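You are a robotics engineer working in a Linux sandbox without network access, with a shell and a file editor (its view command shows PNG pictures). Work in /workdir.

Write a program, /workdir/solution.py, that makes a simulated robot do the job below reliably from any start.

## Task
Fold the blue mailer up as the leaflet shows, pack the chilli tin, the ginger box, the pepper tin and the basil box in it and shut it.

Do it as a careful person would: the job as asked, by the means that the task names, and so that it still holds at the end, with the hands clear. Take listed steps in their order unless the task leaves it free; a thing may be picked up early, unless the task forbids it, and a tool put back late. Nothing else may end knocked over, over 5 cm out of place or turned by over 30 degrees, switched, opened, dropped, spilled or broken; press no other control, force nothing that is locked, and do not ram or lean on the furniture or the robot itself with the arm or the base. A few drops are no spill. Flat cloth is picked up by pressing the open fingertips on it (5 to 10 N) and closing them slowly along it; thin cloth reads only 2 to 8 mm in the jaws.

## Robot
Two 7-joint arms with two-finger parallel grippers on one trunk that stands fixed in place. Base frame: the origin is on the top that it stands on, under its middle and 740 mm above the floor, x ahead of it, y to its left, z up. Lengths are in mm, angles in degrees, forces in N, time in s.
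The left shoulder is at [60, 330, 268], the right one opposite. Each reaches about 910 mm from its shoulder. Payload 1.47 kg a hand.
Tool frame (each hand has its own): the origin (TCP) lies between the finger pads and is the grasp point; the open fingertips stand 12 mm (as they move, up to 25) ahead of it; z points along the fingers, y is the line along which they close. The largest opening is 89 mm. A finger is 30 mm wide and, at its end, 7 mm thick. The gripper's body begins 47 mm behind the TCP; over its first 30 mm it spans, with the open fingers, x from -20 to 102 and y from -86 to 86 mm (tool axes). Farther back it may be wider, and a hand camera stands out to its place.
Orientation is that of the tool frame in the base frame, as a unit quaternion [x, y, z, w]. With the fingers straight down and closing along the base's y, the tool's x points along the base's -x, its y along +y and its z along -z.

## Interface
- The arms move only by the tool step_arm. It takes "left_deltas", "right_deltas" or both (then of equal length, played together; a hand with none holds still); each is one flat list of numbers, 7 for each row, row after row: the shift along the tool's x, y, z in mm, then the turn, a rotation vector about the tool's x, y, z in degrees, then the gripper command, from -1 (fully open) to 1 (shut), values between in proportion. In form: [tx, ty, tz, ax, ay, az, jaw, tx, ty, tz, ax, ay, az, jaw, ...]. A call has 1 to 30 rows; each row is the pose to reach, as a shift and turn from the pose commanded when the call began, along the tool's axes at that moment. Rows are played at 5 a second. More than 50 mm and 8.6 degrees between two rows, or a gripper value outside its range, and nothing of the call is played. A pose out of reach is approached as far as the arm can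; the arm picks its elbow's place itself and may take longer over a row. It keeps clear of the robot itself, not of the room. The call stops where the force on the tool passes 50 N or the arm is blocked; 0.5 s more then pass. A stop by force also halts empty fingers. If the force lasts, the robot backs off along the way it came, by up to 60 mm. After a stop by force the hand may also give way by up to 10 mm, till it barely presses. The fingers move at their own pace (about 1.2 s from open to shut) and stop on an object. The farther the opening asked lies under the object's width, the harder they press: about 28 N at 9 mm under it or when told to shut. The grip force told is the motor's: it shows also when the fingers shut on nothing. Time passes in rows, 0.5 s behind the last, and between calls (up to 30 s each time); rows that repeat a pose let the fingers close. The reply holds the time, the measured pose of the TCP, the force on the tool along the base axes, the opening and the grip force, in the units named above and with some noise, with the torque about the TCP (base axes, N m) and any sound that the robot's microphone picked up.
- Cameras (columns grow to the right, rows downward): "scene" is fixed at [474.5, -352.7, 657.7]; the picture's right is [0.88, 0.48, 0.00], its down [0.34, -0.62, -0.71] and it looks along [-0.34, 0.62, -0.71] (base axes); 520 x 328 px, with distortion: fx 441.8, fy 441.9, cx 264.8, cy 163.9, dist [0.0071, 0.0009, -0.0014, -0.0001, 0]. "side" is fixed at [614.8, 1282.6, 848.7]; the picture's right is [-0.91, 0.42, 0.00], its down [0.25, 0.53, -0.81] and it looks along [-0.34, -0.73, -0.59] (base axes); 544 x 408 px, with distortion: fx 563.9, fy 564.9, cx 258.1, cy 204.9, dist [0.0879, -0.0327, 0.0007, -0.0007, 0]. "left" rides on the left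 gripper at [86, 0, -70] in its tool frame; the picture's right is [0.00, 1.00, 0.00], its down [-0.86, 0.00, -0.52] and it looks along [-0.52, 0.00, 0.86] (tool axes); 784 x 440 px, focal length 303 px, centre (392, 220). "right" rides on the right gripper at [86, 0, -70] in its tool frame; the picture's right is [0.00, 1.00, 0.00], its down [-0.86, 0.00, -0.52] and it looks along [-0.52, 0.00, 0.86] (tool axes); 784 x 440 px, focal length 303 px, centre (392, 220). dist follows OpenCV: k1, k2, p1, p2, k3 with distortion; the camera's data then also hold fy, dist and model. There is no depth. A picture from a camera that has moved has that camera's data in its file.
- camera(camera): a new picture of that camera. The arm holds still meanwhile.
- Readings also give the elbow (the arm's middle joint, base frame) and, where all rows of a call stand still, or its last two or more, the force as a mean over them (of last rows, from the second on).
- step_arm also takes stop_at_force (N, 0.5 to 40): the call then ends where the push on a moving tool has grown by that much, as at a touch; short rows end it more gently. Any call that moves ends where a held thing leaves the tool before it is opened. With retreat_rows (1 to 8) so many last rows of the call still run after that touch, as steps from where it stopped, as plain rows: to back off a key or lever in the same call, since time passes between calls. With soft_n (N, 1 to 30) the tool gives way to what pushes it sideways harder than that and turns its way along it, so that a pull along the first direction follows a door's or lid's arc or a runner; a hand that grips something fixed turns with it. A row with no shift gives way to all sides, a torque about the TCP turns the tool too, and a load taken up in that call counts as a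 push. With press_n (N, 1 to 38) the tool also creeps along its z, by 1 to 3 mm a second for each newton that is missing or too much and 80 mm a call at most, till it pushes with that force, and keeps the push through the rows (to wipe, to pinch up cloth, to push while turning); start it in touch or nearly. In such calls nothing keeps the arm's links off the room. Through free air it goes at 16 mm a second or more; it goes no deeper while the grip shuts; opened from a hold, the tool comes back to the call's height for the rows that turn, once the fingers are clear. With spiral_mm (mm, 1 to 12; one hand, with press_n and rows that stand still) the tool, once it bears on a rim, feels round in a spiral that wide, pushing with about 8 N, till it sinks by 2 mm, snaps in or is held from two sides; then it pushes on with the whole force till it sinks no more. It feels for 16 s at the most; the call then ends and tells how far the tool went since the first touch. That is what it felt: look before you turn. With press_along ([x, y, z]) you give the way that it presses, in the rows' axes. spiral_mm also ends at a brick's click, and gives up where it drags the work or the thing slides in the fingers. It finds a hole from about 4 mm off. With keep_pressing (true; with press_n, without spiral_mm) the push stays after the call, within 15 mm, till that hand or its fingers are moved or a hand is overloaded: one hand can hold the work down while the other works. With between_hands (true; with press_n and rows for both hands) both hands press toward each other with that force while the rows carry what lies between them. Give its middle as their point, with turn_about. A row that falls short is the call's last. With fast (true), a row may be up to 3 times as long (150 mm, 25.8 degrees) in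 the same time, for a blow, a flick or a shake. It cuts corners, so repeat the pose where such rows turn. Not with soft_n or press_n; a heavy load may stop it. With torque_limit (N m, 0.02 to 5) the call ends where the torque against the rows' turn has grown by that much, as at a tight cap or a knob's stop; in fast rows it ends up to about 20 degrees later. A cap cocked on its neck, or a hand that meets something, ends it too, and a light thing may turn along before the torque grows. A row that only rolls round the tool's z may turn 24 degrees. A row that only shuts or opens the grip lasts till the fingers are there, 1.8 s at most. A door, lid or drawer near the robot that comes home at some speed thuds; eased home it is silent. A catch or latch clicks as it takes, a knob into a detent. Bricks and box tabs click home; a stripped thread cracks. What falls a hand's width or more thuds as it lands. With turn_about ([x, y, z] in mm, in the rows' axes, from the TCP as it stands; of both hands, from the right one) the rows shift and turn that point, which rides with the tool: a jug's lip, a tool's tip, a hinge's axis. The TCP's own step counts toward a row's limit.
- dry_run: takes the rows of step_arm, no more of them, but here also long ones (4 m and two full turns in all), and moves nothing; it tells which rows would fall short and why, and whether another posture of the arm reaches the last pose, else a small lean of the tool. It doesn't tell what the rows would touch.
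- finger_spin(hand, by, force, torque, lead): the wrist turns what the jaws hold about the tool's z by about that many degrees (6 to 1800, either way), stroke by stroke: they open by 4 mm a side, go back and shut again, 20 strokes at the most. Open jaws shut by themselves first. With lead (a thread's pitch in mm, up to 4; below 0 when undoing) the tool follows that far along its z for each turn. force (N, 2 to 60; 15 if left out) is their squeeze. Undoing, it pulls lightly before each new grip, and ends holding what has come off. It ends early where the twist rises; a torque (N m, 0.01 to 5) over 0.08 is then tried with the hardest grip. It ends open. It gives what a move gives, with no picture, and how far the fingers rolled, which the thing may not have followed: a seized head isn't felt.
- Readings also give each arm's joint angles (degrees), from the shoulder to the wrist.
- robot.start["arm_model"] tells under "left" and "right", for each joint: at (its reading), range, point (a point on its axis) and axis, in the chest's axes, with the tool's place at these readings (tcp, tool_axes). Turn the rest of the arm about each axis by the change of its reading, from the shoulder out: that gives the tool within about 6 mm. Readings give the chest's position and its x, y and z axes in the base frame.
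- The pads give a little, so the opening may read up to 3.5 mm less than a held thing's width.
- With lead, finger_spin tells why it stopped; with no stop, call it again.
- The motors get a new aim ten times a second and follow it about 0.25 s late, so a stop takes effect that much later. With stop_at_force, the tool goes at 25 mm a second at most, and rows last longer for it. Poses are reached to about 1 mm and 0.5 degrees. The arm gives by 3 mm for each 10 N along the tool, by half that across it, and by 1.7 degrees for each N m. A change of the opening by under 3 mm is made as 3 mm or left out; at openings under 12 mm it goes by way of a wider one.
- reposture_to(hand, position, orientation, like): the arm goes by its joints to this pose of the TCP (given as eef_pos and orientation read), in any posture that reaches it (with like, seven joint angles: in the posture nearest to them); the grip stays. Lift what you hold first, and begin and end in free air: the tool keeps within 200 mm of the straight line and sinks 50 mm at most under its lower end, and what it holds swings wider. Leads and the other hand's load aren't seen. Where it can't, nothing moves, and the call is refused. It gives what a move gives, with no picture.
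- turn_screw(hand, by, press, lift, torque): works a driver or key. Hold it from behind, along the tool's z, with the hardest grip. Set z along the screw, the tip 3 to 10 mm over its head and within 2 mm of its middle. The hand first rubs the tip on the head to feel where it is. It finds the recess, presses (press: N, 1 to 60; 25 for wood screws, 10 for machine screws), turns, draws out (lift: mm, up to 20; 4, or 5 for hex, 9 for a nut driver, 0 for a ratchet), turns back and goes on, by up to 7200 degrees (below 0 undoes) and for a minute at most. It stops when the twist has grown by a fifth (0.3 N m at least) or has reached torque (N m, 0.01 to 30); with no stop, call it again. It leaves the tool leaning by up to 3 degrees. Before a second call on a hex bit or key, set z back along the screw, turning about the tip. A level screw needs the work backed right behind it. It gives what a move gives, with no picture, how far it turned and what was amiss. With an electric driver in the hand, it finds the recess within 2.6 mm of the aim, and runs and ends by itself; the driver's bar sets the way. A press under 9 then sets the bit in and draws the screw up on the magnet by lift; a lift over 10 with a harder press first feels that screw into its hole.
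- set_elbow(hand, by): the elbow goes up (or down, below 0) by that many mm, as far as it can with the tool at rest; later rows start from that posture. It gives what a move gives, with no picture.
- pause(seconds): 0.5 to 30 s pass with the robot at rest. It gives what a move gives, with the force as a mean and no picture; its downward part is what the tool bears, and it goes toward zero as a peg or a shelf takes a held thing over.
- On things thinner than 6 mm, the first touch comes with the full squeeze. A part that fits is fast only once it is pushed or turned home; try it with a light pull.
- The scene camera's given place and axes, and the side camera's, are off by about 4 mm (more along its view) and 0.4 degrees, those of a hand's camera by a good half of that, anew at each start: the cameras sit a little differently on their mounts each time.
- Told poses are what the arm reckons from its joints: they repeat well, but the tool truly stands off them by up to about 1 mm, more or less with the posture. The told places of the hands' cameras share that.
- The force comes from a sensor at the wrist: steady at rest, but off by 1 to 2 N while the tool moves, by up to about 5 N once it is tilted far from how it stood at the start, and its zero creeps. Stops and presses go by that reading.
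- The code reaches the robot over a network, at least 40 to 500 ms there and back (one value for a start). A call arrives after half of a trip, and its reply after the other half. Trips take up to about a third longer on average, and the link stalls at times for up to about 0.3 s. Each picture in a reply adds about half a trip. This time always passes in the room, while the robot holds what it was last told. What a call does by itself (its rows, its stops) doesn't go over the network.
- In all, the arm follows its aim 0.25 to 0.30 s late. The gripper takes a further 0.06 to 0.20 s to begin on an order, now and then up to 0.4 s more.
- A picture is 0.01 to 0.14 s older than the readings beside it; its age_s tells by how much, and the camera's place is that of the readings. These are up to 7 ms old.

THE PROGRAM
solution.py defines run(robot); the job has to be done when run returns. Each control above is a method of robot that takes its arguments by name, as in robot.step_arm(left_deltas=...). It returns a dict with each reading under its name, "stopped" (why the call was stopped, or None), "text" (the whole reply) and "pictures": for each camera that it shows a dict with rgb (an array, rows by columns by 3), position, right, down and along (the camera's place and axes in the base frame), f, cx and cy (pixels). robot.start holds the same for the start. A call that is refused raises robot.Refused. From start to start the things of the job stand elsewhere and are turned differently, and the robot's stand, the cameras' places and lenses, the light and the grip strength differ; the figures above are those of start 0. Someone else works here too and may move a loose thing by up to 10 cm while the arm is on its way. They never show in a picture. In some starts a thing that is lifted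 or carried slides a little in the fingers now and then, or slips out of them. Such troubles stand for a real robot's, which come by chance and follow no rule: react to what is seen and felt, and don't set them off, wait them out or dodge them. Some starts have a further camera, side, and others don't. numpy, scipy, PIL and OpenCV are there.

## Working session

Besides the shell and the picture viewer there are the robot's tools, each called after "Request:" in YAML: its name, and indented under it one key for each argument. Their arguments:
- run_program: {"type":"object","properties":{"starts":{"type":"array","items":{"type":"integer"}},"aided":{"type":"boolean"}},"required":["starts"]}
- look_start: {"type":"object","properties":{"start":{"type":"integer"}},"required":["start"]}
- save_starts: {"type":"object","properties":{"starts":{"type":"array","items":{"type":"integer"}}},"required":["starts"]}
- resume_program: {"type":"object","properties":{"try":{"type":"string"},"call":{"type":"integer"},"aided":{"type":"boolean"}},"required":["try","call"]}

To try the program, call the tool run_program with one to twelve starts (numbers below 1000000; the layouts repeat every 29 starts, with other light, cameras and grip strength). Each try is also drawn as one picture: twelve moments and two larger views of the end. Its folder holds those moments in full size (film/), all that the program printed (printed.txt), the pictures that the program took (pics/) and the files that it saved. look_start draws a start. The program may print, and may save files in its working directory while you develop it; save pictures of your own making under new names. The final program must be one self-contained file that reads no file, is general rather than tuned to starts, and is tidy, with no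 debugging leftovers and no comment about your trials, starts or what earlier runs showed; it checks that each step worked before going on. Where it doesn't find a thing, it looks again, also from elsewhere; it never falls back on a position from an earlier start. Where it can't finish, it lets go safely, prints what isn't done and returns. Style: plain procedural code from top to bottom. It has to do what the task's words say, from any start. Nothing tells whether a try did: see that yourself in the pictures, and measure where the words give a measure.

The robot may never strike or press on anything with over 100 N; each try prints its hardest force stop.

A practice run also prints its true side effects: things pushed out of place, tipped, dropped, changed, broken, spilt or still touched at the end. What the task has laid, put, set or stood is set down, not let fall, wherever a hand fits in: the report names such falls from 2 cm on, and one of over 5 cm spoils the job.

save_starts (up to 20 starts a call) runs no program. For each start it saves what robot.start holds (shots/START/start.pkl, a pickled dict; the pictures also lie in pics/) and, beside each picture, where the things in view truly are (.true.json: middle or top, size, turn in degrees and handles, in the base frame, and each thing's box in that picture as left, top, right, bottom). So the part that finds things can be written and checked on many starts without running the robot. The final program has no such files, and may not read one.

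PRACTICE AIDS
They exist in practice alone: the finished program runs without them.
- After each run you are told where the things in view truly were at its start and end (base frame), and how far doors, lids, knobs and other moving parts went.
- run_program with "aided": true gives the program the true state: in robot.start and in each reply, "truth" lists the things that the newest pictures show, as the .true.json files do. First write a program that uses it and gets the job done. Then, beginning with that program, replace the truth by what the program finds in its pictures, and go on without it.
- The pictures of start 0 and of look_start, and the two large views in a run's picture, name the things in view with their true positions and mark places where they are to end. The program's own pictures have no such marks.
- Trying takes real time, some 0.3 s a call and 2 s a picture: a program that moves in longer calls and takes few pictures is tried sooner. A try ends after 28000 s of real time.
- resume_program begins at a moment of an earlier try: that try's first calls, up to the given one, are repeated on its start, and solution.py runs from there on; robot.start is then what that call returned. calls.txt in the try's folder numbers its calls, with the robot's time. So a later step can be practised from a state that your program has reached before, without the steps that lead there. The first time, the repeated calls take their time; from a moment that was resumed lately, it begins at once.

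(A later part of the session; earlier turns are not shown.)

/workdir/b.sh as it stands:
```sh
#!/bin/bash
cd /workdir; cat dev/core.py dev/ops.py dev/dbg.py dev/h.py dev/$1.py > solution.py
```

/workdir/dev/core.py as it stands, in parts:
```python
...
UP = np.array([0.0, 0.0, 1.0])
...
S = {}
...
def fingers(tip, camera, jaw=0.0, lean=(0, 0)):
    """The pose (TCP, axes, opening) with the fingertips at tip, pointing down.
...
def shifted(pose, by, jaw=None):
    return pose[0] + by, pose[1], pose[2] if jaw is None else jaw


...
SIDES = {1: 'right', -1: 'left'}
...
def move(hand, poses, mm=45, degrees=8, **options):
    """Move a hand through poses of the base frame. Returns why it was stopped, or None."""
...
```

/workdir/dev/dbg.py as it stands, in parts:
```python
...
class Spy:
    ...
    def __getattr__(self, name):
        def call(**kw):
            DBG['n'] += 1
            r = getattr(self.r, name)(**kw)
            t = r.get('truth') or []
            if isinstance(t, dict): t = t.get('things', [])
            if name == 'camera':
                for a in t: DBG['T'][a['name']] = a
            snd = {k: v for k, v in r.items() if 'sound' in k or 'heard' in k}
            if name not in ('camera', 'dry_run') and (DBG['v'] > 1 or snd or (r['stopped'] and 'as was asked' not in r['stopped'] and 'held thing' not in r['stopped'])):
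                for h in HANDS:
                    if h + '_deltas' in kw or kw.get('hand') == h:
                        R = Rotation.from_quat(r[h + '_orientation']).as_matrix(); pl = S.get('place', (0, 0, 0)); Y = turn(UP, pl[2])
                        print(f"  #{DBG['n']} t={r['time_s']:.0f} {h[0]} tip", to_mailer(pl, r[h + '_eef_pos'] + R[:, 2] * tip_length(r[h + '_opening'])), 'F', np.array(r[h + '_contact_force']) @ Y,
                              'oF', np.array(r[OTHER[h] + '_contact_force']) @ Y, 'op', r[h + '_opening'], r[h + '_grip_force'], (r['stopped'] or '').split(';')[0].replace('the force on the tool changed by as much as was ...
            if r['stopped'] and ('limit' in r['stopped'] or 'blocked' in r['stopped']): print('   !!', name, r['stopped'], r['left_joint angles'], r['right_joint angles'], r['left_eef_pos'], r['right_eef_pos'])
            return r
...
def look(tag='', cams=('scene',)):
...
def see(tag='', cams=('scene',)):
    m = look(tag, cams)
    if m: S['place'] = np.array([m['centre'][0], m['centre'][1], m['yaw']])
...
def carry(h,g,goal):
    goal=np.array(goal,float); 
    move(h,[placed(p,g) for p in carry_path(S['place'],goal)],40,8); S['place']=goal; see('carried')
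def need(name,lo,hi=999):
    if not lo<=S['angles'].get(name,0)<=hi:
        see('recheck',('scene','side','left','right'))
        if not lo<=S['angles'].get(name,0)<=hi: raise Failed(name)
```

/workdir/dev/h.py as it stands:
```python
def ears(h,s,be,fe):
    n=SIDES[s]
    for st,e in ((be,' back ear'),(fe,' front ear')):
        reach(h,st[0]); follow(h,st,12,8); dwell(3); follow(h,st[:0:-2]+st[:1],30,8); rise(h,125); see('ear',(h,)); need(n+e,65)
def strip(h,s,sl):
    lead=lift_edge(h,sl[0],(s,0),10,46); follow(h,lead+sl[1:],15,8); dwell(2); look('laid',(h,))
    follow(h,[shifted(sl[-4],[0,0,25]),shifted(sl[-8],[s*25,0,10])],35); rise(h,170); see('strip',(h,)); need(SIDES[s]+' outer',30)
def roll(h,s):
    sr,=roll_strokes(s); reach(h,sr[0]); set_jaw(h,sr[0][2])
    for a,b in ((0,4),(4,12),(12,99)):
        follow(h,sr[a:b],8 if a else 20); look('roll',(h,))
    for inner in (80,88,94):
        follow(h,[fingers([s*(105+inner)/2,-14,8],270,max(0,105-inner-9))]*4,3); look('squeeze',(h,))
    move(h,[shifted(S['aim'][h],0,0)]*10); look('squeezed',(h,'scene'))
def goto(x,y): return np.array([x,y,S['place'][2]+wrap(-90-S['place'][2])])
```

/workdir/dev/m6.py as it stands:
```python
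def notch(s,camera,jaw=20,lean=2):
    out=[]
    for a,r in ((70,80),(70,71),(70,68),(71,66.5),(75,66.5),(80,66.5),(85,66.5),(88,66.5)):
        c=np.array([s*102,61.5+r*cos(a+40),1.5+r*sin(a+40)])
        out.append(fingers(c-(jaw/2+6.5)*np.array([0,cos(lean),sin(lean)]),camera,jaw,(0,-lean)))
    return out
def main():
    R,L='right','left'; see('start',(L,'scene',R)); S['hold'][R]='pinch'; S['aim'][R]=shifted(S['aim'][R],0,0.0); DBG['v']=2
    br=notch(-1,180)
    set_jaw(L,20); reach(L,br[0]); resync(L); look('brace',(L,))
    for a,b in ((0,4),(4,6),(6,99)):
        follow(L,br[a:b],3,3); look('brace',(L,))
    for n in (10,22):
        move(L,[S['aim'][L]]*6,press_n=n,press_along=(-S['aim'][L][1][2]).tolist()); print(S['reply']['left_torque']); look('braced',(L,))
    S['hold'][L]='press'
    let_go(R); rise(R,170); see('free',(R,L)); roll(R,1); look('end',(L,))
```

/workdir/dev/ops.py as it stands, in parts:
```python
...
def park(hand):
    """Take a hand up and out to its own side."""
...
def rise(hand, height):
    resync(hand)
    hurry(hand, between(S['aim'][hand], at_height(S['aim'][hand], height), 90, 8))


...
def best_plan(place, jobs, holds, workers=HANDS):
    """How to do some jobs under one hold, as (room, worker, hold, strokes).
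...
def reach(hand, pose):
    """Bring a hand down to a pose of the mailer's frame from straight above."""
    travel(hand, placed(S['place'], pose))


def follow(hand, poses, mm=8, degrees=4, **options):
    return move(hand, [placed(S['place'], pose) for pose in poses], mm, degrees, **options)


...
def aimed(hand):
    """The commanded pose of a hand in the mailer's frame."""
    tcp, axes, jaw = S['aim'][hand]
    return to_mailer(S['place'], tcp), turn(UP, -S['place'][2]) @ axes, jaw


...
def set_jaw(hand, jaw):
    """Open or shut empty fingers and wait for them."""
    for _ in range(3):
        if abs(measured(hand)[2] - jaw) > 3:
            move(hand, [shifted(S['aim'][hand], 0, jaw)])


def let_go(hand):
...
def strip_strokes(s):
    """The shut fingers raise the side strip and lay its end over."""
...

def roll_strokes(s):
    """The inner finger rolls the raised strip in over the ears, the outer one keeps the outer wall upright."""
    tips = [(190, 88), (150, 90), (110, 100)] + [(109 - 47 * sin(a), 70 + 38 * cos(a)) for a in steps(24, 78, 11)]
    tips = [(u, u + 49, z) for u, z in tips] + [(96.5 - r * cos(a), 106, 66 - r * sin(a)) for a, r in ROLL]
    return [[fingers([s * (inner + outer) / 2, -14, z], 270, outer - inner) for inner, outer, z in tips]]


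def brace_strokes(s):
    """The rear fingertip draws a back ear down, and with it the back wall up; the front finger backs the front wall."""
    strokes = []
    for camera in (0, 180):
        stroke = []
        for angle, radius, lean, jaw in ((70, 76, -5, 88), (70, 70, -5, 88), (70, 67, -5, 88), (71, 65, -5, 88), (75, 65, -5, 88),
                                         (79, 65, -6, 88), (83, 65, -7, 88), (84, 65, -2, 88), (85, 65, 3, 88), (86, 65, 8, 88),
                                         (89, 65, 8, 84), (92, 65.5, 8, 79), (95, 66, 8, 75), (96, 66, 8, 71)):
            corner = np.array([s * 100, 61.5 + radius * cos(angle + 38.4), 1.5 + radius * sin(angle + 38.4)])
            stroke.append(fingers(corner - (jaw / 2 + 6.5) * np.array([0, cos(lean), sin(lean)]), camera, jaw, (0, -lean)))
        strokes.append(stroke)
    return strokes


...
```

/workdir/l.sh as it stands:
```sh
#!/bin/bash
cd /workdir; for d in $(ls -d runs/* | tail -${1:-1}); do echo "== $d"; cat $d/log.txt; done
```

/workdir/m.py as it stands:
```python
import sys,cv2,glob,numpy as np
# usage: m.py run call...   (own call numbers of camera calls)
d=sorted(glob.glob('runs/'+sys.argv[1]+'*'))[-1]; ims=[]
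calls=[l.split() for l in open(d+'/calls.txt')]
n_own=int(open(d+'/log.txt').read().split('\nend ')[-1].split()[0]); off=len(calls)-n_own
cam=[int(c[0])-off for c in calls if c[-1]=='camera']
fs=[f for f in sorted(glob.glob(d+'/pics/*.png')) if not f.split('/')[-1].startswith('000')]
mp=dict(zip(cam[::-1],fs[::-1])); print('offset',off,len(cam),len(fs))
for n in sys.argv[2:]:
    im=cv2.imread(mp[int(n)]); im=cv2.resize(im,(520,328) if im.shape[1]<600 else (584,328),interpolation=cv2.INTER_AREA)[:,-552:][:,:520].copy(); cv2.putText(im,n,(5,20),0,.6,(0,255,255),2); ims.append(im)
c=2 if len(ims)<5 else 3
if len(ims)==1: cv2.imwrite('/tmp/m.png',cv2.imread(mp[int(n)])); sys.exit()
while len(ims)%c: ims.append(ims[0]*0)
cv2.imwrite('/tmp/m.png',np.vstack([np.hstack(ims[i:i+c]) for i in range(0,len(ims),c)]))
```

```bash
cd /workdir && python - <<'EOF'
s=open('dev/h.py').read()
s=s[:s.index('def roll')]+'''def roll(h,s):
    sr,=roll_strokes(s); reach(h,sr[0]); set_jaw(h,sr[0][2])
    follow(h,sr[:4],20); follow(h,sr[4:]+[fingers([s*(105+inner)/2,-14,8],270,max(0,105-inner-9)) for inner in (80,80,84,88,88,92,95,95,95,95)],8); look('squeezed',(h,))
    move(h,[shifted(S['aim'][h],0,14)]*3); look('eased',(h,))
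    move(h,[shifted(S['aim'][h],0,30)]*2); look('open',(h,)); need(SIDES[s]+' top',80)
'''+s[s.index('def goto'):]
open('dev/h.py','w').write(s)
s=open('dev/m6.py').read()
s+='''    move(R,[shifted(S['aim'][R],0,0)]*2)
    S['hold'][R]='clamp'; let_go(L); rise(L,125); park(L); see('clamped',(R,'scene')); carry(R,aimed(R),goto(330,-50))
    room,h,g,(sl,)=best_plan(S['place'],[strip_strokes(-1)],[aimed(R)],[L]); print('side',room)
    strip(L,-1,sl); roll(L,-1); set_jaw(R,40); rise(L,170); rise(R,170); S['hold'][R]=None; look('top',(L,R)); park(L); park(R); see('done',('scene','side'))
'''
open('dev/m6.py','w').write(s)
EOF
./b.sh m6
```

```text
(no output)
```

Request:
resume_program:
  try: "024_start89"
  call: 126
  aided: true

```text
start 89: the program ran to its end; ended at 323 s after 33 calls; force stops 0; side effects: parcel left back ear is still touched; parcel right inner is still touched; parcel left front ear is still touched; parcel left dust is still touched; picture: runs/027_start89/film.png
truly, at the start (base frame, mm): blue mailer middle [296.0, 37.0, 2.0], turned 117.0 degrees; chilli tin middle [126.0, 580.0, 15.0], turned -92.0 degrees; blue mailer inside top [292.0, 35.0, 3.0], turned 117.0 degrees; ginger box middle [206.0, 577.0, 15.0], turned -92.0 degrees; pepper tin middle [286.0, 575.0, 15.0], turned -92.0 degrees; basil box middle [366.0, 572.0, 15.0], turned -92.0 degrees; blue mailer left front ear middle [435.0, -35.0, 2.0], turned to -0.0 degrees (shut 90.0, open 0.0); blue mailer front wall middle [378.0, 79.0, 2.0], turned to 0.0 degrees (shut 90.0, open 0.0); blue mailer left outer wall middle [357.0, -84.0, 2.0], turned to 0.0 degrees (shut 90.0, open 0.0); blue mailer left wall top middle [373.0, -115.0, 2.0], turned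 to 0.0 degrees (shut 90.0, open 0.0); blue checked towel middle [-27.0, 793.0, 16.0], its own corners [[108.0, 782.0, 1.0], [63.0, 856.0, 5.0], [-166.0, 781.0, 3.0], [-64.0, 656.0, 1.0]], 30% lying open; blue mailer left inner wall middle [388.0, -145.0, 2.0], turned to 0.0 degrees (shut 90.0, open 0.0); blue mailer right front ear middle [320.0, 192.0, 2.0], turned to -0.0 degrees (shut 90.0, open 0.0); green napkin middle [253.0, 786.0, 18.0], its own corners [[283.0, 770.0, 1.0], [293.0, 891.0, 10.0], [157.0, 781.0, 51.0], [183.0, 709.0, 1.0]], 30% lying open; blue mailer left back ear middle [272.0, -118.0, 2.0], turned to 0.0 degrees (shut 90.0, open 0.0); blue mailer back wall middle [213.0, -5.0, 2.0], turned to -0.0 degrees (shut 90.0, open 0.0)
truly, at the end (base frame, mm): blue mailer middle [333.0, 48.0, 2.0], turned -91.0 degrees; chilli tin middle [126.0, 580.0, 15.0], turned -92.0 degrees; blue mailer inside top [337.0, 48.0, 3.0], turned -91.0 degrees; ginger box middle [206.0, 577.0, 15.0], turned -92.0 degrees; pepper tin middle [286.0, 575.0, 15.0], turned -92.0 degrees; basil box middle [366.0, 572.0, 15.0], turned -92.0 degrees; blue mailer right outer wall middle [332.0, -55.0, 33.0], turned to 89.5 degrees (shut 90.0, open 0.0); blue mailer right inner wall middle [332.0, -44.0, 37.0], turned to 106.4 degrees (shut 90.0, open 0.0); blue mailer right front ear middle [297.0, -51.0, 32.0], turned to 89.5 degrees (shut 90.0, open 0.0); blue mailer right wall top middle [332.0, -52.0, 66.0], turned to 64.3 degrees (shut 90.0, open 0.0); blue mailer left back ear middle [367.0, 151.0, 31.0], turned to 84.8 degrees (shut 90.0, open 0.0); blue mailer left front ear middle [299.0, 149.0, 32.0], turned to 90.0 degrees (shut 90.0, open 0.0); blue mailer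 left outer wall middle [334.0, 183.0, 2.0], turned to 0.2 degrees (shut 90.0, open 0.0); blue mailer left lid wing middle [400.0, 163.0, 125.0], turned to 0.1 degrees (shut 90.0, open 0.0); blue mailer left wall top middle [334.0, 218.0, 2.0], turned to -0.0 degrees (shut 90.0, open 0.0); blue mailer front wall middle [271.0, 49.0, 33.0], turned to 88.5 degrees (shut 90.0, open 0.0)
truly, parts that move: blue mailer left front ear turns from 90 (shut) to 0 (open) degrees: -0 at the start, -0 to 90 on the way, 90 at the end; blue mailer front wall turns from 90 (shut) to 0 (open) degrees: 0 at the start, 0 to 88.5 on the way, 88.5 at the end; blue mailer left outer wall turns from 90 (shut) to 0 (open) degrees: 0 at the start, 0 to 0.2 on the way, 0.2 at the end; blue mailer left wall top turns from 90 (shut) to 0 (open) degrees: 0 at the start, 0 to 0 on the way, -0 at the end; blue mailer left inner wall turns from 90 (shut) to 0 (open) degrees: 0 at the start, 0 to 0 on the way, -0 at the end; blue mailer right front ear turns from 90 (shut) to 0 (open) degrees: -0 at the start, -0 to 89.6 on the way, 89.5 at the end; blue mailer left back ear turns from 90 (shut) to 0 (open) degrees: 0 at the start, 0 to 84.8 on the way, 84.8 at the end; blue mailer back wall turns from 90 (shut) to 0 (open) degrees: -0 at the start, -0 to 91.7 on the way, 91.7 at the end
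```

```bash
cd /workdir; ./l.sh | cut -c1-190 | tail -n +19
```

```text
  #18 t=299 r tip [ 70.6 -91.2 151.2] F [ 0.  -0.1 -0.7] oF [-1.7 -0.2 13.8] op 72.0 0.1  
## 20 t=299 free ([333.0, 47.0, 2.0], -90.0, 0) front=88 back=92 lid=-8 rfe=87 lfe=88 lbe=84
  #21 t=307 r tip [214.2 -14.  150.9] F [-0.  -0.3 -0.2] oF [-1.  -0.6 13.3] op 72.0 0.1  
  #22 t=308 r tip [215.  -14.6  87.7] F [ 0.3 -0.4 -0.6] oF [-1.1 -0.6 13.3] op 49.3 0.1  
  #23 t=311 r tip [114.1 -13.9 104.8] F [ 0.6 -0.3  0. ] oF [-1.  -0.5 13.4] op 48.6 0.0  
  #24 t=317 r tip [ 98.2 -13.8   8.2] F [-3.2  0.1  1.5] oF [-1.1 -0.3 12.3] op 9.6 14.2  
## 25 t=317 squeezed ([333.0, 49.0, 2.0], -91.0, 0) back=91 rfe=90 rbe=90 ro=90 rt=69 ri=111 lfe=90 lbe=85
  #26 t=319 r tip [ 99.7 -14.5   7. ] F [-1.4 -0.8 -0.7] oF [-0.8 -0.1 12.3] op 14.1 0.5  
## 27 t=319 eased ([333.0, 49.0, 2.0], -91.0, 0) back=91 rfe=90 rbe=90 ro=90 rt=68 ri=111 lfe=90 lbe=85
  #28 t=321 r tip [ 99.7 -13.8   7.6] F [-0.9  0.1  0.1] oF [-0.6 -0.1 12.3] op 30.1 0.4  
## 29 t=321 open ([333.0, 48.0, 2.0], -91.0, 0) back=91 rfe=90 rbe=90 ro=90 rt=64 ri=106 lfe=90 lbe=85
## 33 t=321 recheck ([333.0, 48.0, 2.0], -91.0, 0) front=88 back=91 rfe=90 rbe=90 ro=90 rt=64 ri=106 lfe=90 lbe=85
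Traceback (most recent call last):
  File "solution.py", line 627, in run
    main()
    ~~~~^^
  File "solution.py", line 677, in main
    let_go(R); rise(R,170); see('free',(R,L)); roll(R,1); look('end',(L,))
                                               ~~~~^^^^^
  File "solution.py", line 660, in roll
    move(h,[shifted(S['aim'][h],0,30)]*2); look('open',(h,)); need(SIDES[s]+' top',80)
                                                              ~~~~^^^^^^^^^^^^^^^^^^^^
  File "solution.py", line 648, in need
    if not lo<=S['angles'].get(name,0)<=hi: raise Failed(name)
                                            ^^^^^^^^^^^^^^^^^^
<run_path>.Failed: right top
end 33 321.3 [27.1, -9.6, 6.8, 158.2, -0.6, 28.8, 123.5] [38.6, 6.1, 8.1, 148.0, -1.7, 25.8, -131.7]
```

```bash
cd /workdir && python - <<'EOF'
s=open('dev/ops.py').read()
a=s.index('ROLL = '); b=s.index('def brace_strokes')
s=s[:a]+'''def roll_strokes(s):
    """The inner finger rolls the raised strip in over the ears, the outer one keeps the outer wall upright."""
    tips = [(190, 88), (150, 90), (110, 98), (92, 96), (80, 86), (76, 74), (76, 64), (77, 58), (77, 53), (77, 49), (77, 46),
            (76, 38), (72, 22), (70, 9)]
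    return [[fingers([s * (inner + outer) / 2, -14, z], 270, outer - inner)
             for inner, z in tips for outer in [inner + 33 if z > 60 else 106]]]


'''+s[b:]
open('dev/ops.py','w').write(s)
s=open('dev/h.py').read()
s=s[:s.index('def roll')]+'''def roll(h,s):
    sr,=roll_strokes(s); reach(h,sr[0]); set_jaw(h,sr[0][2])
    follow(h,sr[:4],20); follow(h,sr[4:11]); look('roll',(h,)); follow(h,sr[11:]); look('roll',(h,))
    for inner in (80,88,95):
        follow(h,[fingers([s*(105+inner)/2,-14,8],270,max(0,105-inner-9))]*4,3); look('squeeze',(h,))
    move(h,[shifted(S['aim'][h],0,14)]*3); look('eased',(h,))
    move(h,[shifted(S['aim'][h],0,30)]*2); look('open',(h,)); need(SIDES[s]+' top',74)
'''+s[s.index('def goto'):]
open('dev/h.py','w').write(s)
EOF
./b.sh m6
```

```text
(no output)
```

Request:
resume_program:
  try: "024_start89"
  call: 126
  aided: true

```text
start 89: the program ran to its end; ended at 408 s after 81 calls; force stops 4, the hardest at 56 N; side effects: parcel right side is still touched; parcel right inner is still touched; parcel left inner is still touched; picture: runs/028_start89/film.png
truly, at the start (base frame, mm): blue mailer middle [296.0, 37.0, 2.0], turned 117.0 degrees; chilli tin middle [126.0, 580.0, 15.0], turned -92.0 degrees; blue mailer inside top [292.0, 35.0, 3.0], turned 117.0 degrees; ginger box middle [206.0, 577.0, 15.0], turned -92.0 degrees; pepper tin middle [286.0, 575.0, 15.0], turned -92.0 degrees; basil box middle [366.0, 572.0, 15.0], turned -92.0 degrees; blue mailer left front ear middle [435.0, -35.0, 2.0], turned to -0.0 degrees (shut 90.0, open 0.0); blue mailer front wall middle [378.0, 79.0, 2.0], turned to 0.0 degrees (shut 90.0, open 0.0); blue mailer left outer wall middle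 [357.0, -84.0, 2.0], turned to 0.0 degrees (shut 90.0, open 0.0); blue mailer left wall top middle [373.0, -115.0, 2.0], turned to 0.0 degrees (shut 90.0, open 0.0); blue checked towel middle [-27.0, 793.0, 16.0], its own corners [[108.0, 782.0, 1.0], [63.0, 856.0, 5.0], [-166.0, 781.0, 3.0], [-64.0, 656.0, 1.0]], 30% lying open; blue mailer left inner wall middle [388.0, -145.0, 2.0], turned to 0.0 degrees (shut 90.0, open 0.0); blue mailer right front ear middle [320.0, 192.0, 2.0], turned to -0.0 degrees (shut 90.0, open 0.0); green napkin middle [253.0, 786.0, 18.0], its own corners [[283.0, 770.0, 1.0], [293.0, 891.0, 10.0], [157.0, 781.0, 51.0], [183.0, 709.0, 1.0]], 30% lying open; blue mailer left back ear middle [272.0, -118.0, 2.0], turned to 0.0 degrees (shut 90.0, open 0.0); blue mailer back wall middle [213.0, -5.0, 2.0], turned to -0.0 degrees (shut 90.0, open 0.0)
truly, at the end (base frame, mm): blue mailer middle [329.0, -57.0, 2.0], turned -90.0 degrees; chilli tin middle [126.0, 580.0, 15.0], turned -92.0 degrees; blue mailer inside top [333.0, -57.0, 3.0], turned -90.0 degrees; ginger box middle [206.0, 577.0, 15.0], turned -92.0 degrees; pepper tin middle [286.0, 575.0, 15.0], turned -92.0 degrees; basil box middle [366.0, 572.0, 15.0], turned -92.0 degrees; blue mailer right outer wall middle [329.0, -160.0, 33.0], turned to 90.4 degrees (shut 90.0, open 0.0); blue mailer right inner wall middle [329.0, -153.0, 35.0], turned to 104.9 degrees (shut 90.0, open 0.0); blue mailer right front ear middle [291.0, -157.0, 35.0], turned to 90.0 degrees (shut 90.0, open 0.0); blue mailer left wall top middle [329.0, 43.0, 66.0], turned to 69.3 degrees (shut 90.0, open 0.0); blue mailer right wall top middle [329.0, -156.0, 65.0], turned to 75.3 degrees (shut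 90.0, open 0.0); blue mailer left inner wall middle [329.0, 9.0, 66.0], turned to 22.2 degrees (shut 90.0, open 0.0); blue mailer right back ear middle [366.0, -156.0, 34.0], turned to 90.0 degrees (shut 90.0, open 0.0); blue mailer left outer wall middle [329.0, 47.0, 33.0], turned to 90.3 degrees (shut 90.0, open 0.0); blue mailer left front ear middle [291.0, 43.0, 35.0], turned to 89.9 degrees (shut 90.0, open 0.0); blue mailer left back ear middle [366.0, 43.0, 34.0], turned to 89.9 degrees (shut 90.0, open 0.0)
truly, parts that move: blue mailer left front ear turns from 90 (shut) to 0 (open) degrees: -0 at the start, -0 to 106.3 on the way, 89.9 at the end; blue mailer front wall turns from 90 (shut) to 0 (open) degrees: 0 at the start, 0 to 88.1 on the way, 83.4 at the end; blue mailer left outer wall turns from 90 (shut) to 0 (open) degrees: 0 at the start, 0 to 91.4 on the way, 90.3 at the end; blue mailer left wall top turns from 90 (shut) to 0 (open) degrees: 0 at the start, 0 to 81.2 on the way, 69.3 at the end; blue mailer left inner wall turns from 90 (shut) to 0 (open) degrees: 0 at the start, 0 to 32.6 on the way, 22.2 at the end; blue mailer right front ear turns from 90 (shut) to 0 (open) degrees: -0 at the start, -0 to 90.4 on the way, 90 at the end; blue mailer left back ear turns from 90 (shut) to 0 (open) degrees: 0 at the start, 0 to 100.2 on the way, 89.9 at the end; blue mailer back wall turns from 90 (shut) to 0 (open) degrees: -0 at the start, -0 to 91.8 on the way, 84.4 at the end
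```

```bash
cd /workdir; ./l.sh | cut -c1-190 | tail -n +21
```

```text
  #21 t=306 r tip [207.1 -13.7 151.4] F [ 0.1 -0.4 -0.4] oF [-0.7 -0.3 13.7] op 72.0 0.1  
  #22 t=308 r tip [206.8 -14.4  88.1] F [ 0.3 -0.4 -0.3] oF [-0.5 -0.5 14.4] op 32.6 0.0  
  #23 t=310 r tip [108.1 -14.1  96.3] F [ 0.8 -0.6 -0.2] oF [-0.9 -0.7 14.5] op 32.6 0.1  
  #24 t=313 r tip [ 91.8 -13.   61. ] F [11.9 -8.3 34.7] oF [-0.5  0.3 12.9] op 35.2 12.6  
## 25 t=313 roll ([333.0, 47.0, 2.0], -90.0, 0) back=91 rfe=90 rbe=90 ro=89 rt=75 ri=31 lfe=88 lbe=84
  #26 t=316 r tip [ 84.9 -11.4  19. ] F [ 2.  -0.4 13.8] oF [-1.1  0.1 10.7] op 59.2 11.7  
## 27 t=316 roll ([334.0, 62.0, 2.0], -91.0, 0) back=89 rfe=90 rbe=90 ro=90 rt=97 ri=62 lfe=104 lbe=95
  #28 t=318 r tip [ 85.4 -11.2  18.7] F [-6.  -0.4 11.6] oF [-1.1  0.4  9.8] op 60.2 11.7  
## 29 t=318 squeeze ([334.0, 62.0, 2.0], -91.0, 0) back=90 rfe=90 rbe=90 ro=90 rt=97 ri=63 lfe=104 lbe=95
  #30 t=320 r tip [ 88.3 -11.4  18.7] F [-9.   1.1 10.1] oF [0.4 0.4 9.3] op 59.2 12.3  
## 31 t=320 squeeze ([334.0, 61.0, 2.0], -90.0, 0) back=90 rfe=90 rbe=90 ro=89 rt=96 ri=66 lfe=102 lbe=94
  #32 t=322 r tip [ 91.3 -10.9  18.5] F [-8.9 -0.3 12.2] oF [0.7 0.3 8.8] op 58.9 11.4  
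## 33 t=322 squeeze ([334.0, 58.0, 2.0], -90.0, 0) back=90 rfe=90 rbe=90 ro=89 rt=94 ri=68 lfe=100 lbe=91
  #34 t=330 r tip [ 90.6 -11.1  18.8] F [ 2.4 -0.5  1.3] oF [-0.1  0.7  9.3] op 52.5 8.1  
## 35 t=330 eased ([334.0, 59.0, 2.0], -90.0, 0) back=90 rfe=90 rbe=90 ro=90 rt=80 ri=87 lfe=100 lbe=91
  #36 t=336 r tip [ 90.6 -11.2  18.8] F [ 2.5 -0.2  1.1] oF [-0.6  0.4  9.2] op 51.8 8.1  
## 37 t=336 open ([334.0, 59.0, 2.0], -90.0, 0) back=90 rfe=90 rbe=90 ro=90 rt=79 ri=87 lfe=100 lbe=91
## 38 t=336 end ([334.0, 59.0, 2.0], -90.0, 0) back=91 rfe=90 ro=90 rt=79 ri=87 lfe=100 lbe=91
  #39 t=342 r tip [ 90.6 -11.1  19. ] F [ 2.9 -0.7  1.6] oF [-0.7  0.7  9.2] op 51.8 7.1  
  #40 t=344 l tip [-102.4    4.9   59.5] F [-0.7  0.9  0. ] oF [ 0.8 -0.2  3.1] op 19.5 0.1  
  #41 t=345 l tip [-102.2    5.    98.8] F [-0.6  0.7 -0.1] oF [ 1.  -0.4  3.8] op 19.5 0.0  
  #42 t=348 l tip [-314.6   85.4  144.8] F [-0.7  0.8 -0.3] oF [ 1.6 -0.2  5.2] op 19.5 0.1  
## 44 t=348 clamped ([334.0, 62.0, 2.0], -90.0, 0) front=83 back=89 rfe=90 ro=90 rt=73 ri=98 lfe=87
  #45 t=351 r tip [223.3 -17.4  13. ] F [-2.8 -0.2  7.8] oF [-0.4  0.9 -0.4] op 48.3 7.3  
## 46 t=351 carried ([328.0, -56.0, 2.0], -90.0, 0) front=83 back=88 rfe=90 ro=90 rt=70 ri=105 lfe=87 lbe=80
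side 22.0604125460178
  #47 t=353 l tip [-255.1  -10.    21.2] F [-0.5  1.1 -0.2] oF [-2.7 -0.1  7.1] op 0.0 18.5  
  #48 t=356 l tip [-255.1   -9.7   -0.1] F [-0.5  0.6  0.1] oF [1.4 0.3 1.6] op 0.0 18.5 stopped in row 8 (left hand): force 
  #49 t=361 l tip [-231.1  -10.5   44.8] F [-6.8 -0.2  2.3] oF [ 7.1 -0.9  1.8] op 0.0 17.0  
## 50 t=361 bite ([327.0, -57.0, 2.0], -90.0, 0) front=83 back=85 rfe=90 ro=90 rt=75 ri=105 lt=25 li=18
  #52 t=365 l tip [-263.7  -10.2   44.7] F [-0.4  0.6 -0.5] oF [-0.1 -0.2 -0.3] op 0.0 19.2  
## 53 t=365 rel ([328.0, -55.0, 2.0], -90.0, 0) front=83 back=85 rfe=90 ro=90 rt=75 ri=105 lt=8 li=4
  #54 t=372 l tip [-70.7  -9.5  74.1] F [-0.5  0.9  1.7] oF [ 0.5 -0.2 -0.6] op 0.0 17.3  
## 56 t=375 laid ([328.0, -55.0, 2.0], -90.0, 0) back=84 rfe=90 rbe=90 ro=90 rt=75 ri=105 lfe=89 lbe=89 lo=86 lt=70 li=18
  #57 t=377 l tip [-142.7   -9.4  111.2] F [-0.3  0.7  0.4] oF [ 0.3 -0.1 -0.2] op 0.0 18.4  
  #58 t=378 l tip [-142.3   -9.3  144.9] F [-0.6  0.8  0.4] oF [ 0.4 -0.3 -0.1] op 0.0 18.6  
## 59 t=378 strip ([328.0, -55.0, 2.0], -90.0, 0) front=83 back=84 rfe=90 ro=90 rt=75 ri=105 lt=36 li=7
  #60 t=379 l tip [-141.2   -9.3  205.1] F [-0.4  0.5 -0.3] oF [ 0.3 -0.1 -0.2] op 0.0 18.0  
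  #61 t=385 l tip [-206.4  -14.1  205. ] F [-0.6  0.8 -0.4] oF [ 0.2 -0.3 -0.3] op 0.0 19.0  
  #62 t=386 l tip [-207.   -14.1   87.9] F [-0.4  0.7 -0.2] oF [ 0.1 -0.4 -0.3] op 32.6 0.0  
  #63 t=389 l tip [-108.6  -14.2   95.8] F [-1.2  1.   0.2] oF [ 0.5 -0.4 -0.4] op 32.6 0.0  
  #64 t=392 l tip [-88.6 -13.5  60.8] F [-7.6 -9.5 32.4] oF [ 0.9  0.7 -0.5] op 36.5 14.2  
## 65 t=392 roll ([328.0, -55.0, 2.0], -90.0, 0) back=82 rfe=90 rbe=90 ro=90 rt=75 ri=105 lfe=106 lbe=100 lo=91 lt=81 li=21
  #66 t=393 l tip [-90.3 -12.8  59.8] F [-3.1 -0.3  8. ] oF [ 1.3  0.2 -0.4] op 35.8 1.8 stopped in row 4 (left hand): the force on the tool passed its limit at 50 N (the readings are from a
   !! step_arm stopped in row 4 (left hand): the force on the tool passed its limit at 50 N (the readings are from after the stop); the commanded pose is now the measured one [43.0, -0.9, 6.
## 67 t=393 roll ([328.0, -56.0, 2.0], -90.0, 0) back=81 rfe=90 rbe=90 ro=90 rt=75 ri=105 lfe=102 lbe=91 lo=90 lt=76 li=32
  #68 t=396 l tip [-91.  -12.5  64.3] F [-0.7 -1.3  7. ] oF [ 0.4 -0.  -0.4] op 17.6 1.2 stopped in row 7 (left hand): the force on the tool passed its limit at 56 N (the readings are from a
   !! step_arm stopped in row 7 (left hand): the force on the tool passed its limit at 56 N (the readings are from after the stop); the commanded pose is now the measured one [42.7, -1.7, 6.
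## 69 t=396 squeeze ([328.0, -56.0, 2.0], -90.0, 0) back=81 rfe=90 rbe=90 ro=90 rt=75 ri=105 lfe=91 lbe=90 lo=90 lt=77 li=22
  #70 t=398 l tip [-90.6 -12.4  66.2] F [-1.4 -1.4  7.7] oF [ 0.3  0.1 -0.4] op 7.0 0.6 stopped in row 8 (left hand): the force on the tool passed its limit at 54 N (the readings are from af
   !! step_arm stopped in row 8 (left hand): the force on the tool passed its limit at 54 N (the readings are from after the stop); the commanded pose is now the measured one [42.4, -1.7, 6.
## 71 t=398 squeeze ([329.0, -56.0, 2.0], -90.0, 0) back=83 rfe=90 rbe=90 ro=90 rt=75 ri=105 lfe=91 lbe=90 lo=90 lt=77 li=19
  #72 t=401 l tip [-90.6 -12.   66.6] F [-1.6 -0.8  7.2] oF [ 0.4 -0.3 -0.6] op 2.6 1.2 stopped in row 9 (left hand): the force on the tool passed its limit at 56 N (the readings are from af
   !! step_arm stopped in row 9 (left hand): the force on the tool passed its limit at 56 N (the readings are from after the stop); the commanded pose is now the measured one [42.1, -1.7, 6.
## 73 t=401 squeeze ([329.0, -56.0, 2.0], -90.0, 0) back=83 rfe=90 rbe=90 ro=90 rt=75 ri=105 lfe=92 lbe=90 lo=90 lt=80 li=19
  #74 t=404 l tip [-91.4 -11.7  67.7] F [-1.6  0.2  1.1] oF [ 0.6 -0.  -0.6] op 13.4 0.1  
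## 75 t=404 eased ([329.0, -57.0, 2.0], -90.0, 0) back=83 rfe=90 rbe=90 ro=90 rt=75 ri=105 lfe=90 lbe=90 lo=90 lt=70 li=21
  #76 t=406 l tip [-91.5 -12.   67.3] F [-1.7  1.   0.2] oF [ 0.8 -0.4 -0.5] op 29.4 0.0  
## 77 t=406 open ([329.0, -57.0, 2.0], -90.0, 0) back=83 rfe=90 rbe=90 ro=90 rt=75 ri=105 lfe=90 lbe=90 lo=90 lt=69 li=22
## 81 t=406 recheck ([329.0, -57.0, 2.0], -90.0, 0) back=83 rfe=90 rbe=90 ro=90 rt=75 ri=105 lfe=90 lbe=90 lo=90 lt=69 li=22
Traceback (most recent call last):
  File "solution.py", line 625, in run
    main()
    ~~~~^^
  File "solution.py", line 681, in main
    strip(L,-1,sl); roll(L,-1); set_jaw(R,40); rise(L,170); rise(R,170); S['hold'][R]=None; look('top',(L,R)); park(L); park(R); see('done',('scene','side'))
                    ~~~~^^^^^^
  File "solution.py", line 660, in roll
    move(h,[shifted(S['aim'][h],0,30)]*2); look('open',(h,)); need(SIDES[s]+' top',74)
                                                              ~~~~^^^^^^^^^^^^^^^^^^^^
  File "solution.py", line 646, in need
    if not lo<=S['angles'].get(name,0)<=hi: raise Failed(name)
                                            ^^^^^^^^^^^^^^^^^^
<run_path>.Failed: left top
end 81 406.3 [42.1, -2.1, 6.8, 144.3, 0.4, 37.7, -131.3] [33.3, -6.7, -0.8, 163.6, 4.0, 21.7, -151.4]
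```

```bash
cd /workdir && python m.py 028 25 27 35 65 67 77
```

```text
offset 126 62 37
```

View /tmp/m.png

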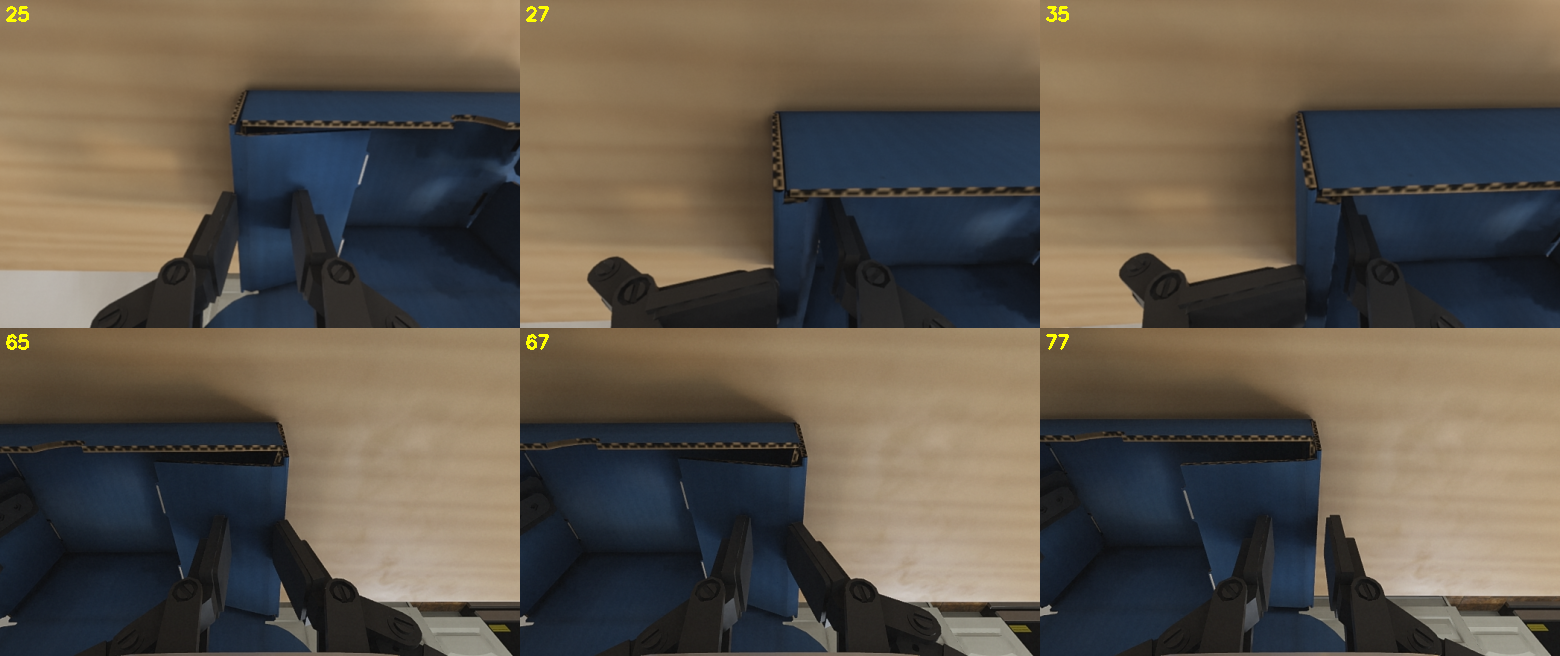

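```bash
cd /workdir && python - <<'EOF'
s=open('dev/ops.py').read()
s=s.replace("""    return [[fingers([s * (inner + outer) / 2, -14, z], 270, outer - inner)
             for inner, z in tips for outer in [inner + 33 if z > 60 else 106]]]""","""    return [[fingers([s * (inner + 20), -14, z], 270, 40) for inner, z in tips]]""")
open('dev/ops.py','w').write(s)
s=open('dev/dbg.py').read()
s=s.replace("""snd = {k: v for k, v in r.items() if 'sound' in k or 'heard' in k}""","""snd = [l for l in r.get('text', '').splitlines() if any(w in l for w in ('sound', 'heard', 'click', 'thud'))]""")
open('dev/dbg.py','w').write(s)
EOF
./b.sh m6
```

```text
(no output)
```

Request:
resume_program:
  try: "024_start89"
  call: 126
  aided: true

```text
start 89: the program ran to its end; ended at 328 s after 41 calls; force stops 0; side effects: parcel left back ear is still touched; parcel left front ear is still touched; parcel left dust is still touched; picture: runs/029_start89/film.png
truly, at the start (base frame, mm): blue mailer middle [296.0, 37.0, 2.0], turned 117.0 degrees; chilli tin middle [126.0, 580.0, 15.0], turned -92.0 degrees; blue mailer inside top [292.0, 35.0, 3.0], turned 117.0 degrees; ginger box middle [206.0, 577.0, 15.0], turned -92.0 degrees; pepper tin middle [286.0, 575.0, 15.0], turned -92.0 degrees; basil box middle [366.0, 572.0, 15.0], turned -92.0 degrees; blue mailer left front ear middle [435.0, -35.0, 2.0], turned to -0.0 degrees (shut 90.0, open 0.0); blue mailer front wall middle [378.0, 79.0, 2.0], turned to 0.0 degrees (shut 90.0, open 0.0); blue mailer left outer wall middle [357.0, -84.0, 2.0], turned to 0.0 degrees (shut 90.0, open 0.0); blue mailer left wall top middle [373.0, -115.0, 2.0], turned to 0.0 degrees (shut 90.0, open 0.0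); blue checked towel middle [-27.0, 793.0, 16.0], its own corners [[108.0, 782.0, 1.0], [63.0, 856.0, 5.0], [-166.0, 781.0, 3.0], [-64.0, 656.0, 1.0]], 30% lying open; blue mailer left inner wall middle [388.0, -145.0, 2.0], turned to 0.0 degrees (shut 90.0, open 0.0); blue mailer right front ear middle [320.0, 192.0, 2.0], turned to -0.0 degrees (shut 90.0, open 0.0); green napkin middle [253.0, 786.0, 18.0], its own corners [[283.0, 770.0, 1.0], [293.0, 891.0, 10.0], [157.0, 781.0, 51.0], [183.0, 709.0, 1.0]], 30% lying open; blue mailer left back ear middle [272.0, -118.0, 2.0], turned to 0.0 degrees (shut 90.0, open 0.0); blue mailer back wall middle [213.0, -5.0, 2.0], turned to -0.0 degrees (shut 90.0, open 0.0)
truly, at the end (base frame, mm): blue mailer middle [333.0, 47.0, 2.0], turned -90.0 degrees; chilli tin middle [126.0, 580.0, 15.0], turned -92.0 degrees; blue mailer inside top [337.0, 47.0, 3.0], turned -90.0 degrees; ginger box middle [206.0, 577.0, 15.0], turned -92.0 degrees; pepper tin middle [286.0, 575.0, 15.0], turned -92.0 degrees; basil box middle [366.0, 572.0, 15.0], turned -92.0 degrees; blue mailer right outer wall middle [333.0, -56.0, 33.0], turned to 89.9 degrees (shut 90.0, open 0.0); blue mailer right inner wall middle [333.0, -49.0, 36.0], turned to 109.4 degrees (shut 90.0, open 0.0); blue mailer right front ear middle [298.0, -52.0, 33.0], turned to 89.6 degrees (shut 90.0, open 0.0); blue mailer right wall top middle [333.0, -53.0, 66.0], turned to 69.5 degrees (shut 90.0, open 0.0); blue mailer left back ear middle [367.0, 150.0, 31.0], turned to 83.1 degrees (shut 90.0, open 0.0); blue mailer left front ear middle [299.0, 148.0, 32.0], turned to 88.3 degrees (shut 90.0, open 0.0); blue mailer left outer wall middle [334.0, 182.0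, 2.0], turned to 0.2 degrees (shut 90.0, open 0.0); blue mailer left lid wing middle [400.0, 163.0, 125.0], turned to 0.1 degrees (shut 90.0, open 0.0); blue mailer left wall top middle [334.0, 217.0, 2.0], turned to -0.0 degrees (shut 90.0, open 0.0); blue mailer front wall middle [271.0, 48.0, 33.0], turned to 88.4 degrees (shut 90.0, open 0.0)
truly, parts that move: blue mailer left front ear turns from 90 (shut) to 0 (open) degrees: -0 at the start, -0 to 89.3 on the way, 88.3 at the end; blue mailer front wall turns from 90 (shut) to 0 (open) degrees: 0 at the start, 0 to 88.4 on the way, 88.4 at the end; blue mailer left outer wall turns from 90 (shut) to 0 (open) degrees: 0 at the start, 0 to 0.3 on the way, 0.2 at the end; blue mailer left wall top turns from 90 (shut) to 0 (open) degrees: 0 at the start, 0 to 0 on the way, -0 at the end; blue mailer left inner wall turns from 90 (shut) to 0 (open) degrees: 0 at the start, 0 to 0 on the way, -0 at the end; blue mailer right front ear turns from 90 (shut) to 0 (open) degrees: -0 at the start, -0 to 89.6 on the way, 89.6 at the end; blue mailer left back ear turns from 90 (shut) to 0 (open) degrees: 0 at the start, 0 to 84.3 on the way, 83.1 at the end; blue mailer back wall turns from 90 (shut) to 0 (open) degrees: -0 at the start, -0 to 92.1 on the way, 92 at the end
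```

```bash
cd /workdir; ./l.sh | cut -c1-190 | tail -n +23
```

```text
  #23 t=310 r tip [111.3 -13.8  96. ] F [ 0.8 -0.  -0.4] oF [-0.3 -0.3 13.4] op 40.0 0.1  
  #24 t=313 r tip [ 96.1 -13.7  48.9] F [-1.1 -0.8  5.6] oF [-0.4  0.1 13.4] op 40.6 1.1  
## 25 t=313 roll ([333.0, 47.0, 2.0], -90.0, 0) back=91 rfe=89 rbe=89 ro=85 rt=70 ri=61 lfe=88 lbe=83
  #26 t=316 r tip [ 90.3 -14.4  10.2] F [ 0.1 -0.5  2.8] oF [-0.1 -0.2 13.2] op 40.3 0.6  
## 27 t=316 roll ([333.0, 47.0, 2.0], -90.0, 0) back=91 rfe=89 rbe=90 ro=88 rt=78 ri=78 lfe=88 lbe=83
  #28 t=318 r tip [ 95.  -14.4   7.6] F [3.3 0.1 0.1] oF [-0.4 -0.2 13.3] op 19.5 7.1  
## 29 t=318 squeeze ([333.0, 47.0, 2.0], -90.0, 0) back=91 rfe=90 rbe=90 ro=89 rt=76 ri=94 lfe=88 lbe=83
  #30 t=320 r tip [ 98.6 -14.4   7.7] F [ 3.1 -1.5  1.7] oF [-1.   0.  12.4] op 11.2 5.8  
## 31 t=320 squeeze ([333.0, 48.0, 2.0], -91.0, 0) back=91 rfe=90 rbe=90 ro=90 rt=69 ri=109 lfe=88 lbe=83
  #32 t=322 r tip [ 99.6 -13.8   7.8] F [-2.3 -0.5 -0.5] oF [-0.8 -0.1 12.6] op 9.3 16.6  
## 33 t=322 squeeze ([333.0, 47.0, 2.0], -90.0, 0) back=90 rfe=90 rbe=90 ro=90 rt=70 ri=110 lfe=88 lbe=83
  #34 t=324 r tip [100.1 -14.2   7.4] F [-0.  -0.2 -0.4] oF [-0.5  0.2 12.5] op 14.4 0.0  
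## 35 t=324 eased ([333.0, 47.0, 2.0], -90.0, 0) back=90 rfe=90 rbe=90 ro=90 rt=70 ri=109 lfe=88 lbe=83
  #36 t=326 r tip [100.1 -14.2   7.8] F [ 0.1 -0.2 -0.4] oF [-0.8  0.1 12.5] op 30.4 0.1  
## 37 t=326 open ([333.0, 47.0, 2.0], -90.0, 0) back=90 rfe=90 rbe=90 ro=90 rt=70 ri=109 lfe=88 lbe=83
## 41 t=326 recheck ([333.0, 47.0, 2.0], -90.0, 0) front=88 back=90 rfe=90 rbe=90 ro=90 rt=70 ri=109 lfe=88 lbe=83
Traceback (most recent call last):
  File "solution.py", line 624, in run
    main()
    ~~~~^^
  File "solution.py", line 676, in main
    let_go(R); rise(R,170); see('free',(R,L)); roll(R,1); look('end',(L,))
                                               ~~~~^^^^^
  File "solution.py", line 659, in roll
    move(h,[shifted(S['aim'][h],0,30)]*2); look('open',(h,)); need(SIDES[s]+' top',74)
                                                              ~~~~^^^^^^^^^^^^^^^^^^^^
  File "solution.py", line 645, in need
    if not lo<=S['angles'].get(name,0)<=hi: raise Failed(name)
                                            ^^^^^^^^^^^^^^^^^^
<run_path>.Failed: right top
end 41 326.2 [27.1, -9.5, 6.9, 158.0, -0.8, 29.3, 123.5] [40.1, 6.2, 6.6, 147.8, -1.7, 26.2, -131.6]
```

```bash
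cd /workdir && python - <<'EOF'
s=open('dev/ops.py').read()
a=s.index('    tips = [(190, 88)'); b=s.index('def brace_strokes')
s=s[:a]+'''    tips = [(u, u + 48, z) for u, z in ((190, 88), (150, 90), (110, 98), (90, 98), (76, 90), (69, 76), (68, 62), (63, 56),
                                        (58, 52), (58, 46))] + [(62, 106, 41), (66, 106, 37), (71, 106, 33), (76, 106, 30)]
    return [[fingers([s * (inner + outer) / 2, -14, z], 270, outer - inner) for inner, outer, z in tips]]


'''+s[b:]
open('dev/ops.py','w').write(s)
s=open('dev/h.py').read()
s=s[:s.index('def roll')]+'''def roll(h,s):
    sr,=roll_strokes(s); reach(h,sr[0]); set_jaw(h,sr[0][2])
    follow(h,sr[:4],20); follow(h,sr[4:],6); look('roll',(h,)); follow(h,[shifted(sr[-1],-22*UP)],6); look('roll',(h,))
    for inner in (80,88,95):
        follow(h,[fingers([s*(105+inner)/2,-14,8],270,max(0,105-inner-9))]*4,3); look('squeeze',(h,))
    print(S['reply']['text'])
    move(h,[shifted(S['aim'][h],0,14)]*3); look('eased',(h,))
    move(h,[shifted(S['aim'][h],0,30)]*2); look('open',(h,)); need(SIDES[s]+' top',72)
'''+s[s.index('def goto'):]
open('dev/h.py','w').write(s)
EOF
./b.sh m6
```

```text
(no output)
```

Request:
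resume_program:
  try: "024_start89"
  call: 126
  aided: true

```text
start 89: the program ran to its end; ended at 408 s after 88 calls; force stops 0; side effects: none; picture: runs/030_start89/film.png
truly, at the start (base frame, mm): blue mailer middle [296.0, 37.0, 2.0], turned 117.0 degrees; chilli tin middle [126.0, 580.0, 15.0], turned -92.0 degrees; blue mailer inside top [292.0, 35.0, 3.0], turned 117.0 degrees; ginger box middle [206.0, 577.0, 15.0], turned -92.0 degrees; pepper tin middle [286.0, 575.0, 15.0], turned -92.0 degrees; basil box middle [366.0, 572.0, 15.0], turned -92.0 degrees; blue mailer left front ear middle [435.0, -35.0, 2.0], turned to -0.0 degrees (shut 90.0, open 0.0); blue mailer front wall middle [378.0, 79.0, 2.0], turned to 0.0 degrees (shut 90.0, open 0.0); blue mailer left outer wall middle [357.0, -84.0, 2.0], turned to 0.0 degrees (shut 90.0, open 0.0); blue mailer left wall top middle [373.0, -115.0, 2.0], turned to 0.0 degrees (shut 90.0, open 0.0); blue checked towel middle [-27.0, 793.0, 16.0], its own corners [[108.0, 782.0, 1.0], [63.0, 856.0, 5.0], [-166.0, 781.0, 3.0], [-64.0, 656.0, 1.0]], 30% lying open; blue mailer left inner wall middle [388.0, -145.0, 2.0], turned to 0.0 degrees (shut 90.0, open 0.0); blue mailer right front ear middle [320.0, 192.0, 2.0], turned to -0.0 degrees (shut 90.0, open 0.0); green napkin middle [253.0, 786.0, 18.0], its own corners [[283.0, 770.0, 1.0], [293.0, 891.0, 10.0], [157.0, 781.0, 51.0], [183.0, 709.0, 1.0]], 30% lying open; blue mailer left back ear middle [272.0, -118.0, 2.0], turned to 0.0 degrees (shut 90.0, open 0.0); blue mailer back wall middle [213.0, -5.0, 2.0], turned to -0.0 degrees (shut 90.0, open 0.0)
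truly, at the end (base frame, mm): blue mailer middle [330.0, -50.0, 2.0], turned -90.0 degrees; chilli tin middle [126.0, 580.0, 15.0], turned -92.0 degrees; blue mailer inside top [334.0, -50.0, 3.0], turned -90.0 degrees; ginger box middle [206.0, 577.0, 15.0], turned -92.0 degrees; pepper tin middle [286.0, 575.0, 15.0], turned -92.0 degrees; basil box middle [366.0, 572.0, 15.0], turned -92.0 degrees; blue mailer right lid wing middle [400.0, -165.0, 125.0], turned to -0.6 degrees (shut 90.0, open 0.0); blue mailer right wall top middle [330.0, -150.0, 65.0], turned to 77.8 degrees (shut 90.0, open 0.0); blue mailer right back ear middle [366.0, -150.0, 33.0], turned to 89.5 degrees (shut 90.0, open 0.0); blue mailer right outer wall middle [330.0, -153.0, 33.0], turned to 89.6 degrees (shut 90.0, open 0.0); blue mailer right inner wall middle [330.0, -146.0, 35.0], turned to 101.4 degrees (shut 90.0, open 0.0); blue mailer right front ear middle [292.0, -150.0, 35.0], turned to 89.5 degrees (shut 90.0, open 0.0); blue mailer left lid wing middle [401.0, 66.0, 125.0], turned to 0.1 degrees (shut 90.0, open 0.0); blue mailer tuck flap middle [407.0, -50.0, 212.0], turned to 1.1 degrees (shut 90.0, open 0.0); blue mailer lid middle [400.0, -50.0, 124.0], turned to -1.2 degrees (shut 90.0, open 0.0); white parts tray middle [246.0, 576.0, 6.0], turned -92.0 degrees
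truly, parts that move: blue mailer left front ear turns from 90 (shut) to 0 (open) degrees: -0 at the start, -0 to 90 on the way, 89.5 at the end; blue mailer front wall turns from 90 (shut) to 0 (open) degrees: 0 at the start, 0 to 88.6 on the way, 83.6 at the end; blue mailer left outer wall turns from 90 (shut) to 0 (open) degrees: 0 at the start, 0 to 90.4 on the way, 89.8 at the end; blue mailer left wall top turns from 90 (shut) to 0 (open) degrees: 0 at the start, 0 to 90.2 on the way, 73.5 at the end; blue mailer left inner wall turns from 90 (shut) to 0 (open) degrees: 0 at the start, 0 to 109.6 on the way, 105.6 at the end; blue mailer right front ear turns from 90 (shut) to 0 (open) degrees: -0 at the start, -0 to 90 on the way, 89.5 at the end; blue mailer left back ear turns from 90 (shut) to 0 (open) degrees: 0 at the start, 0 to 90 on the way, 89.6 at the end; blue mailer back wall turns from 90 (shut) to 0 (open) degrees: -0 at the start, -0 to 91.8 on the way, 86.5 at the end
```

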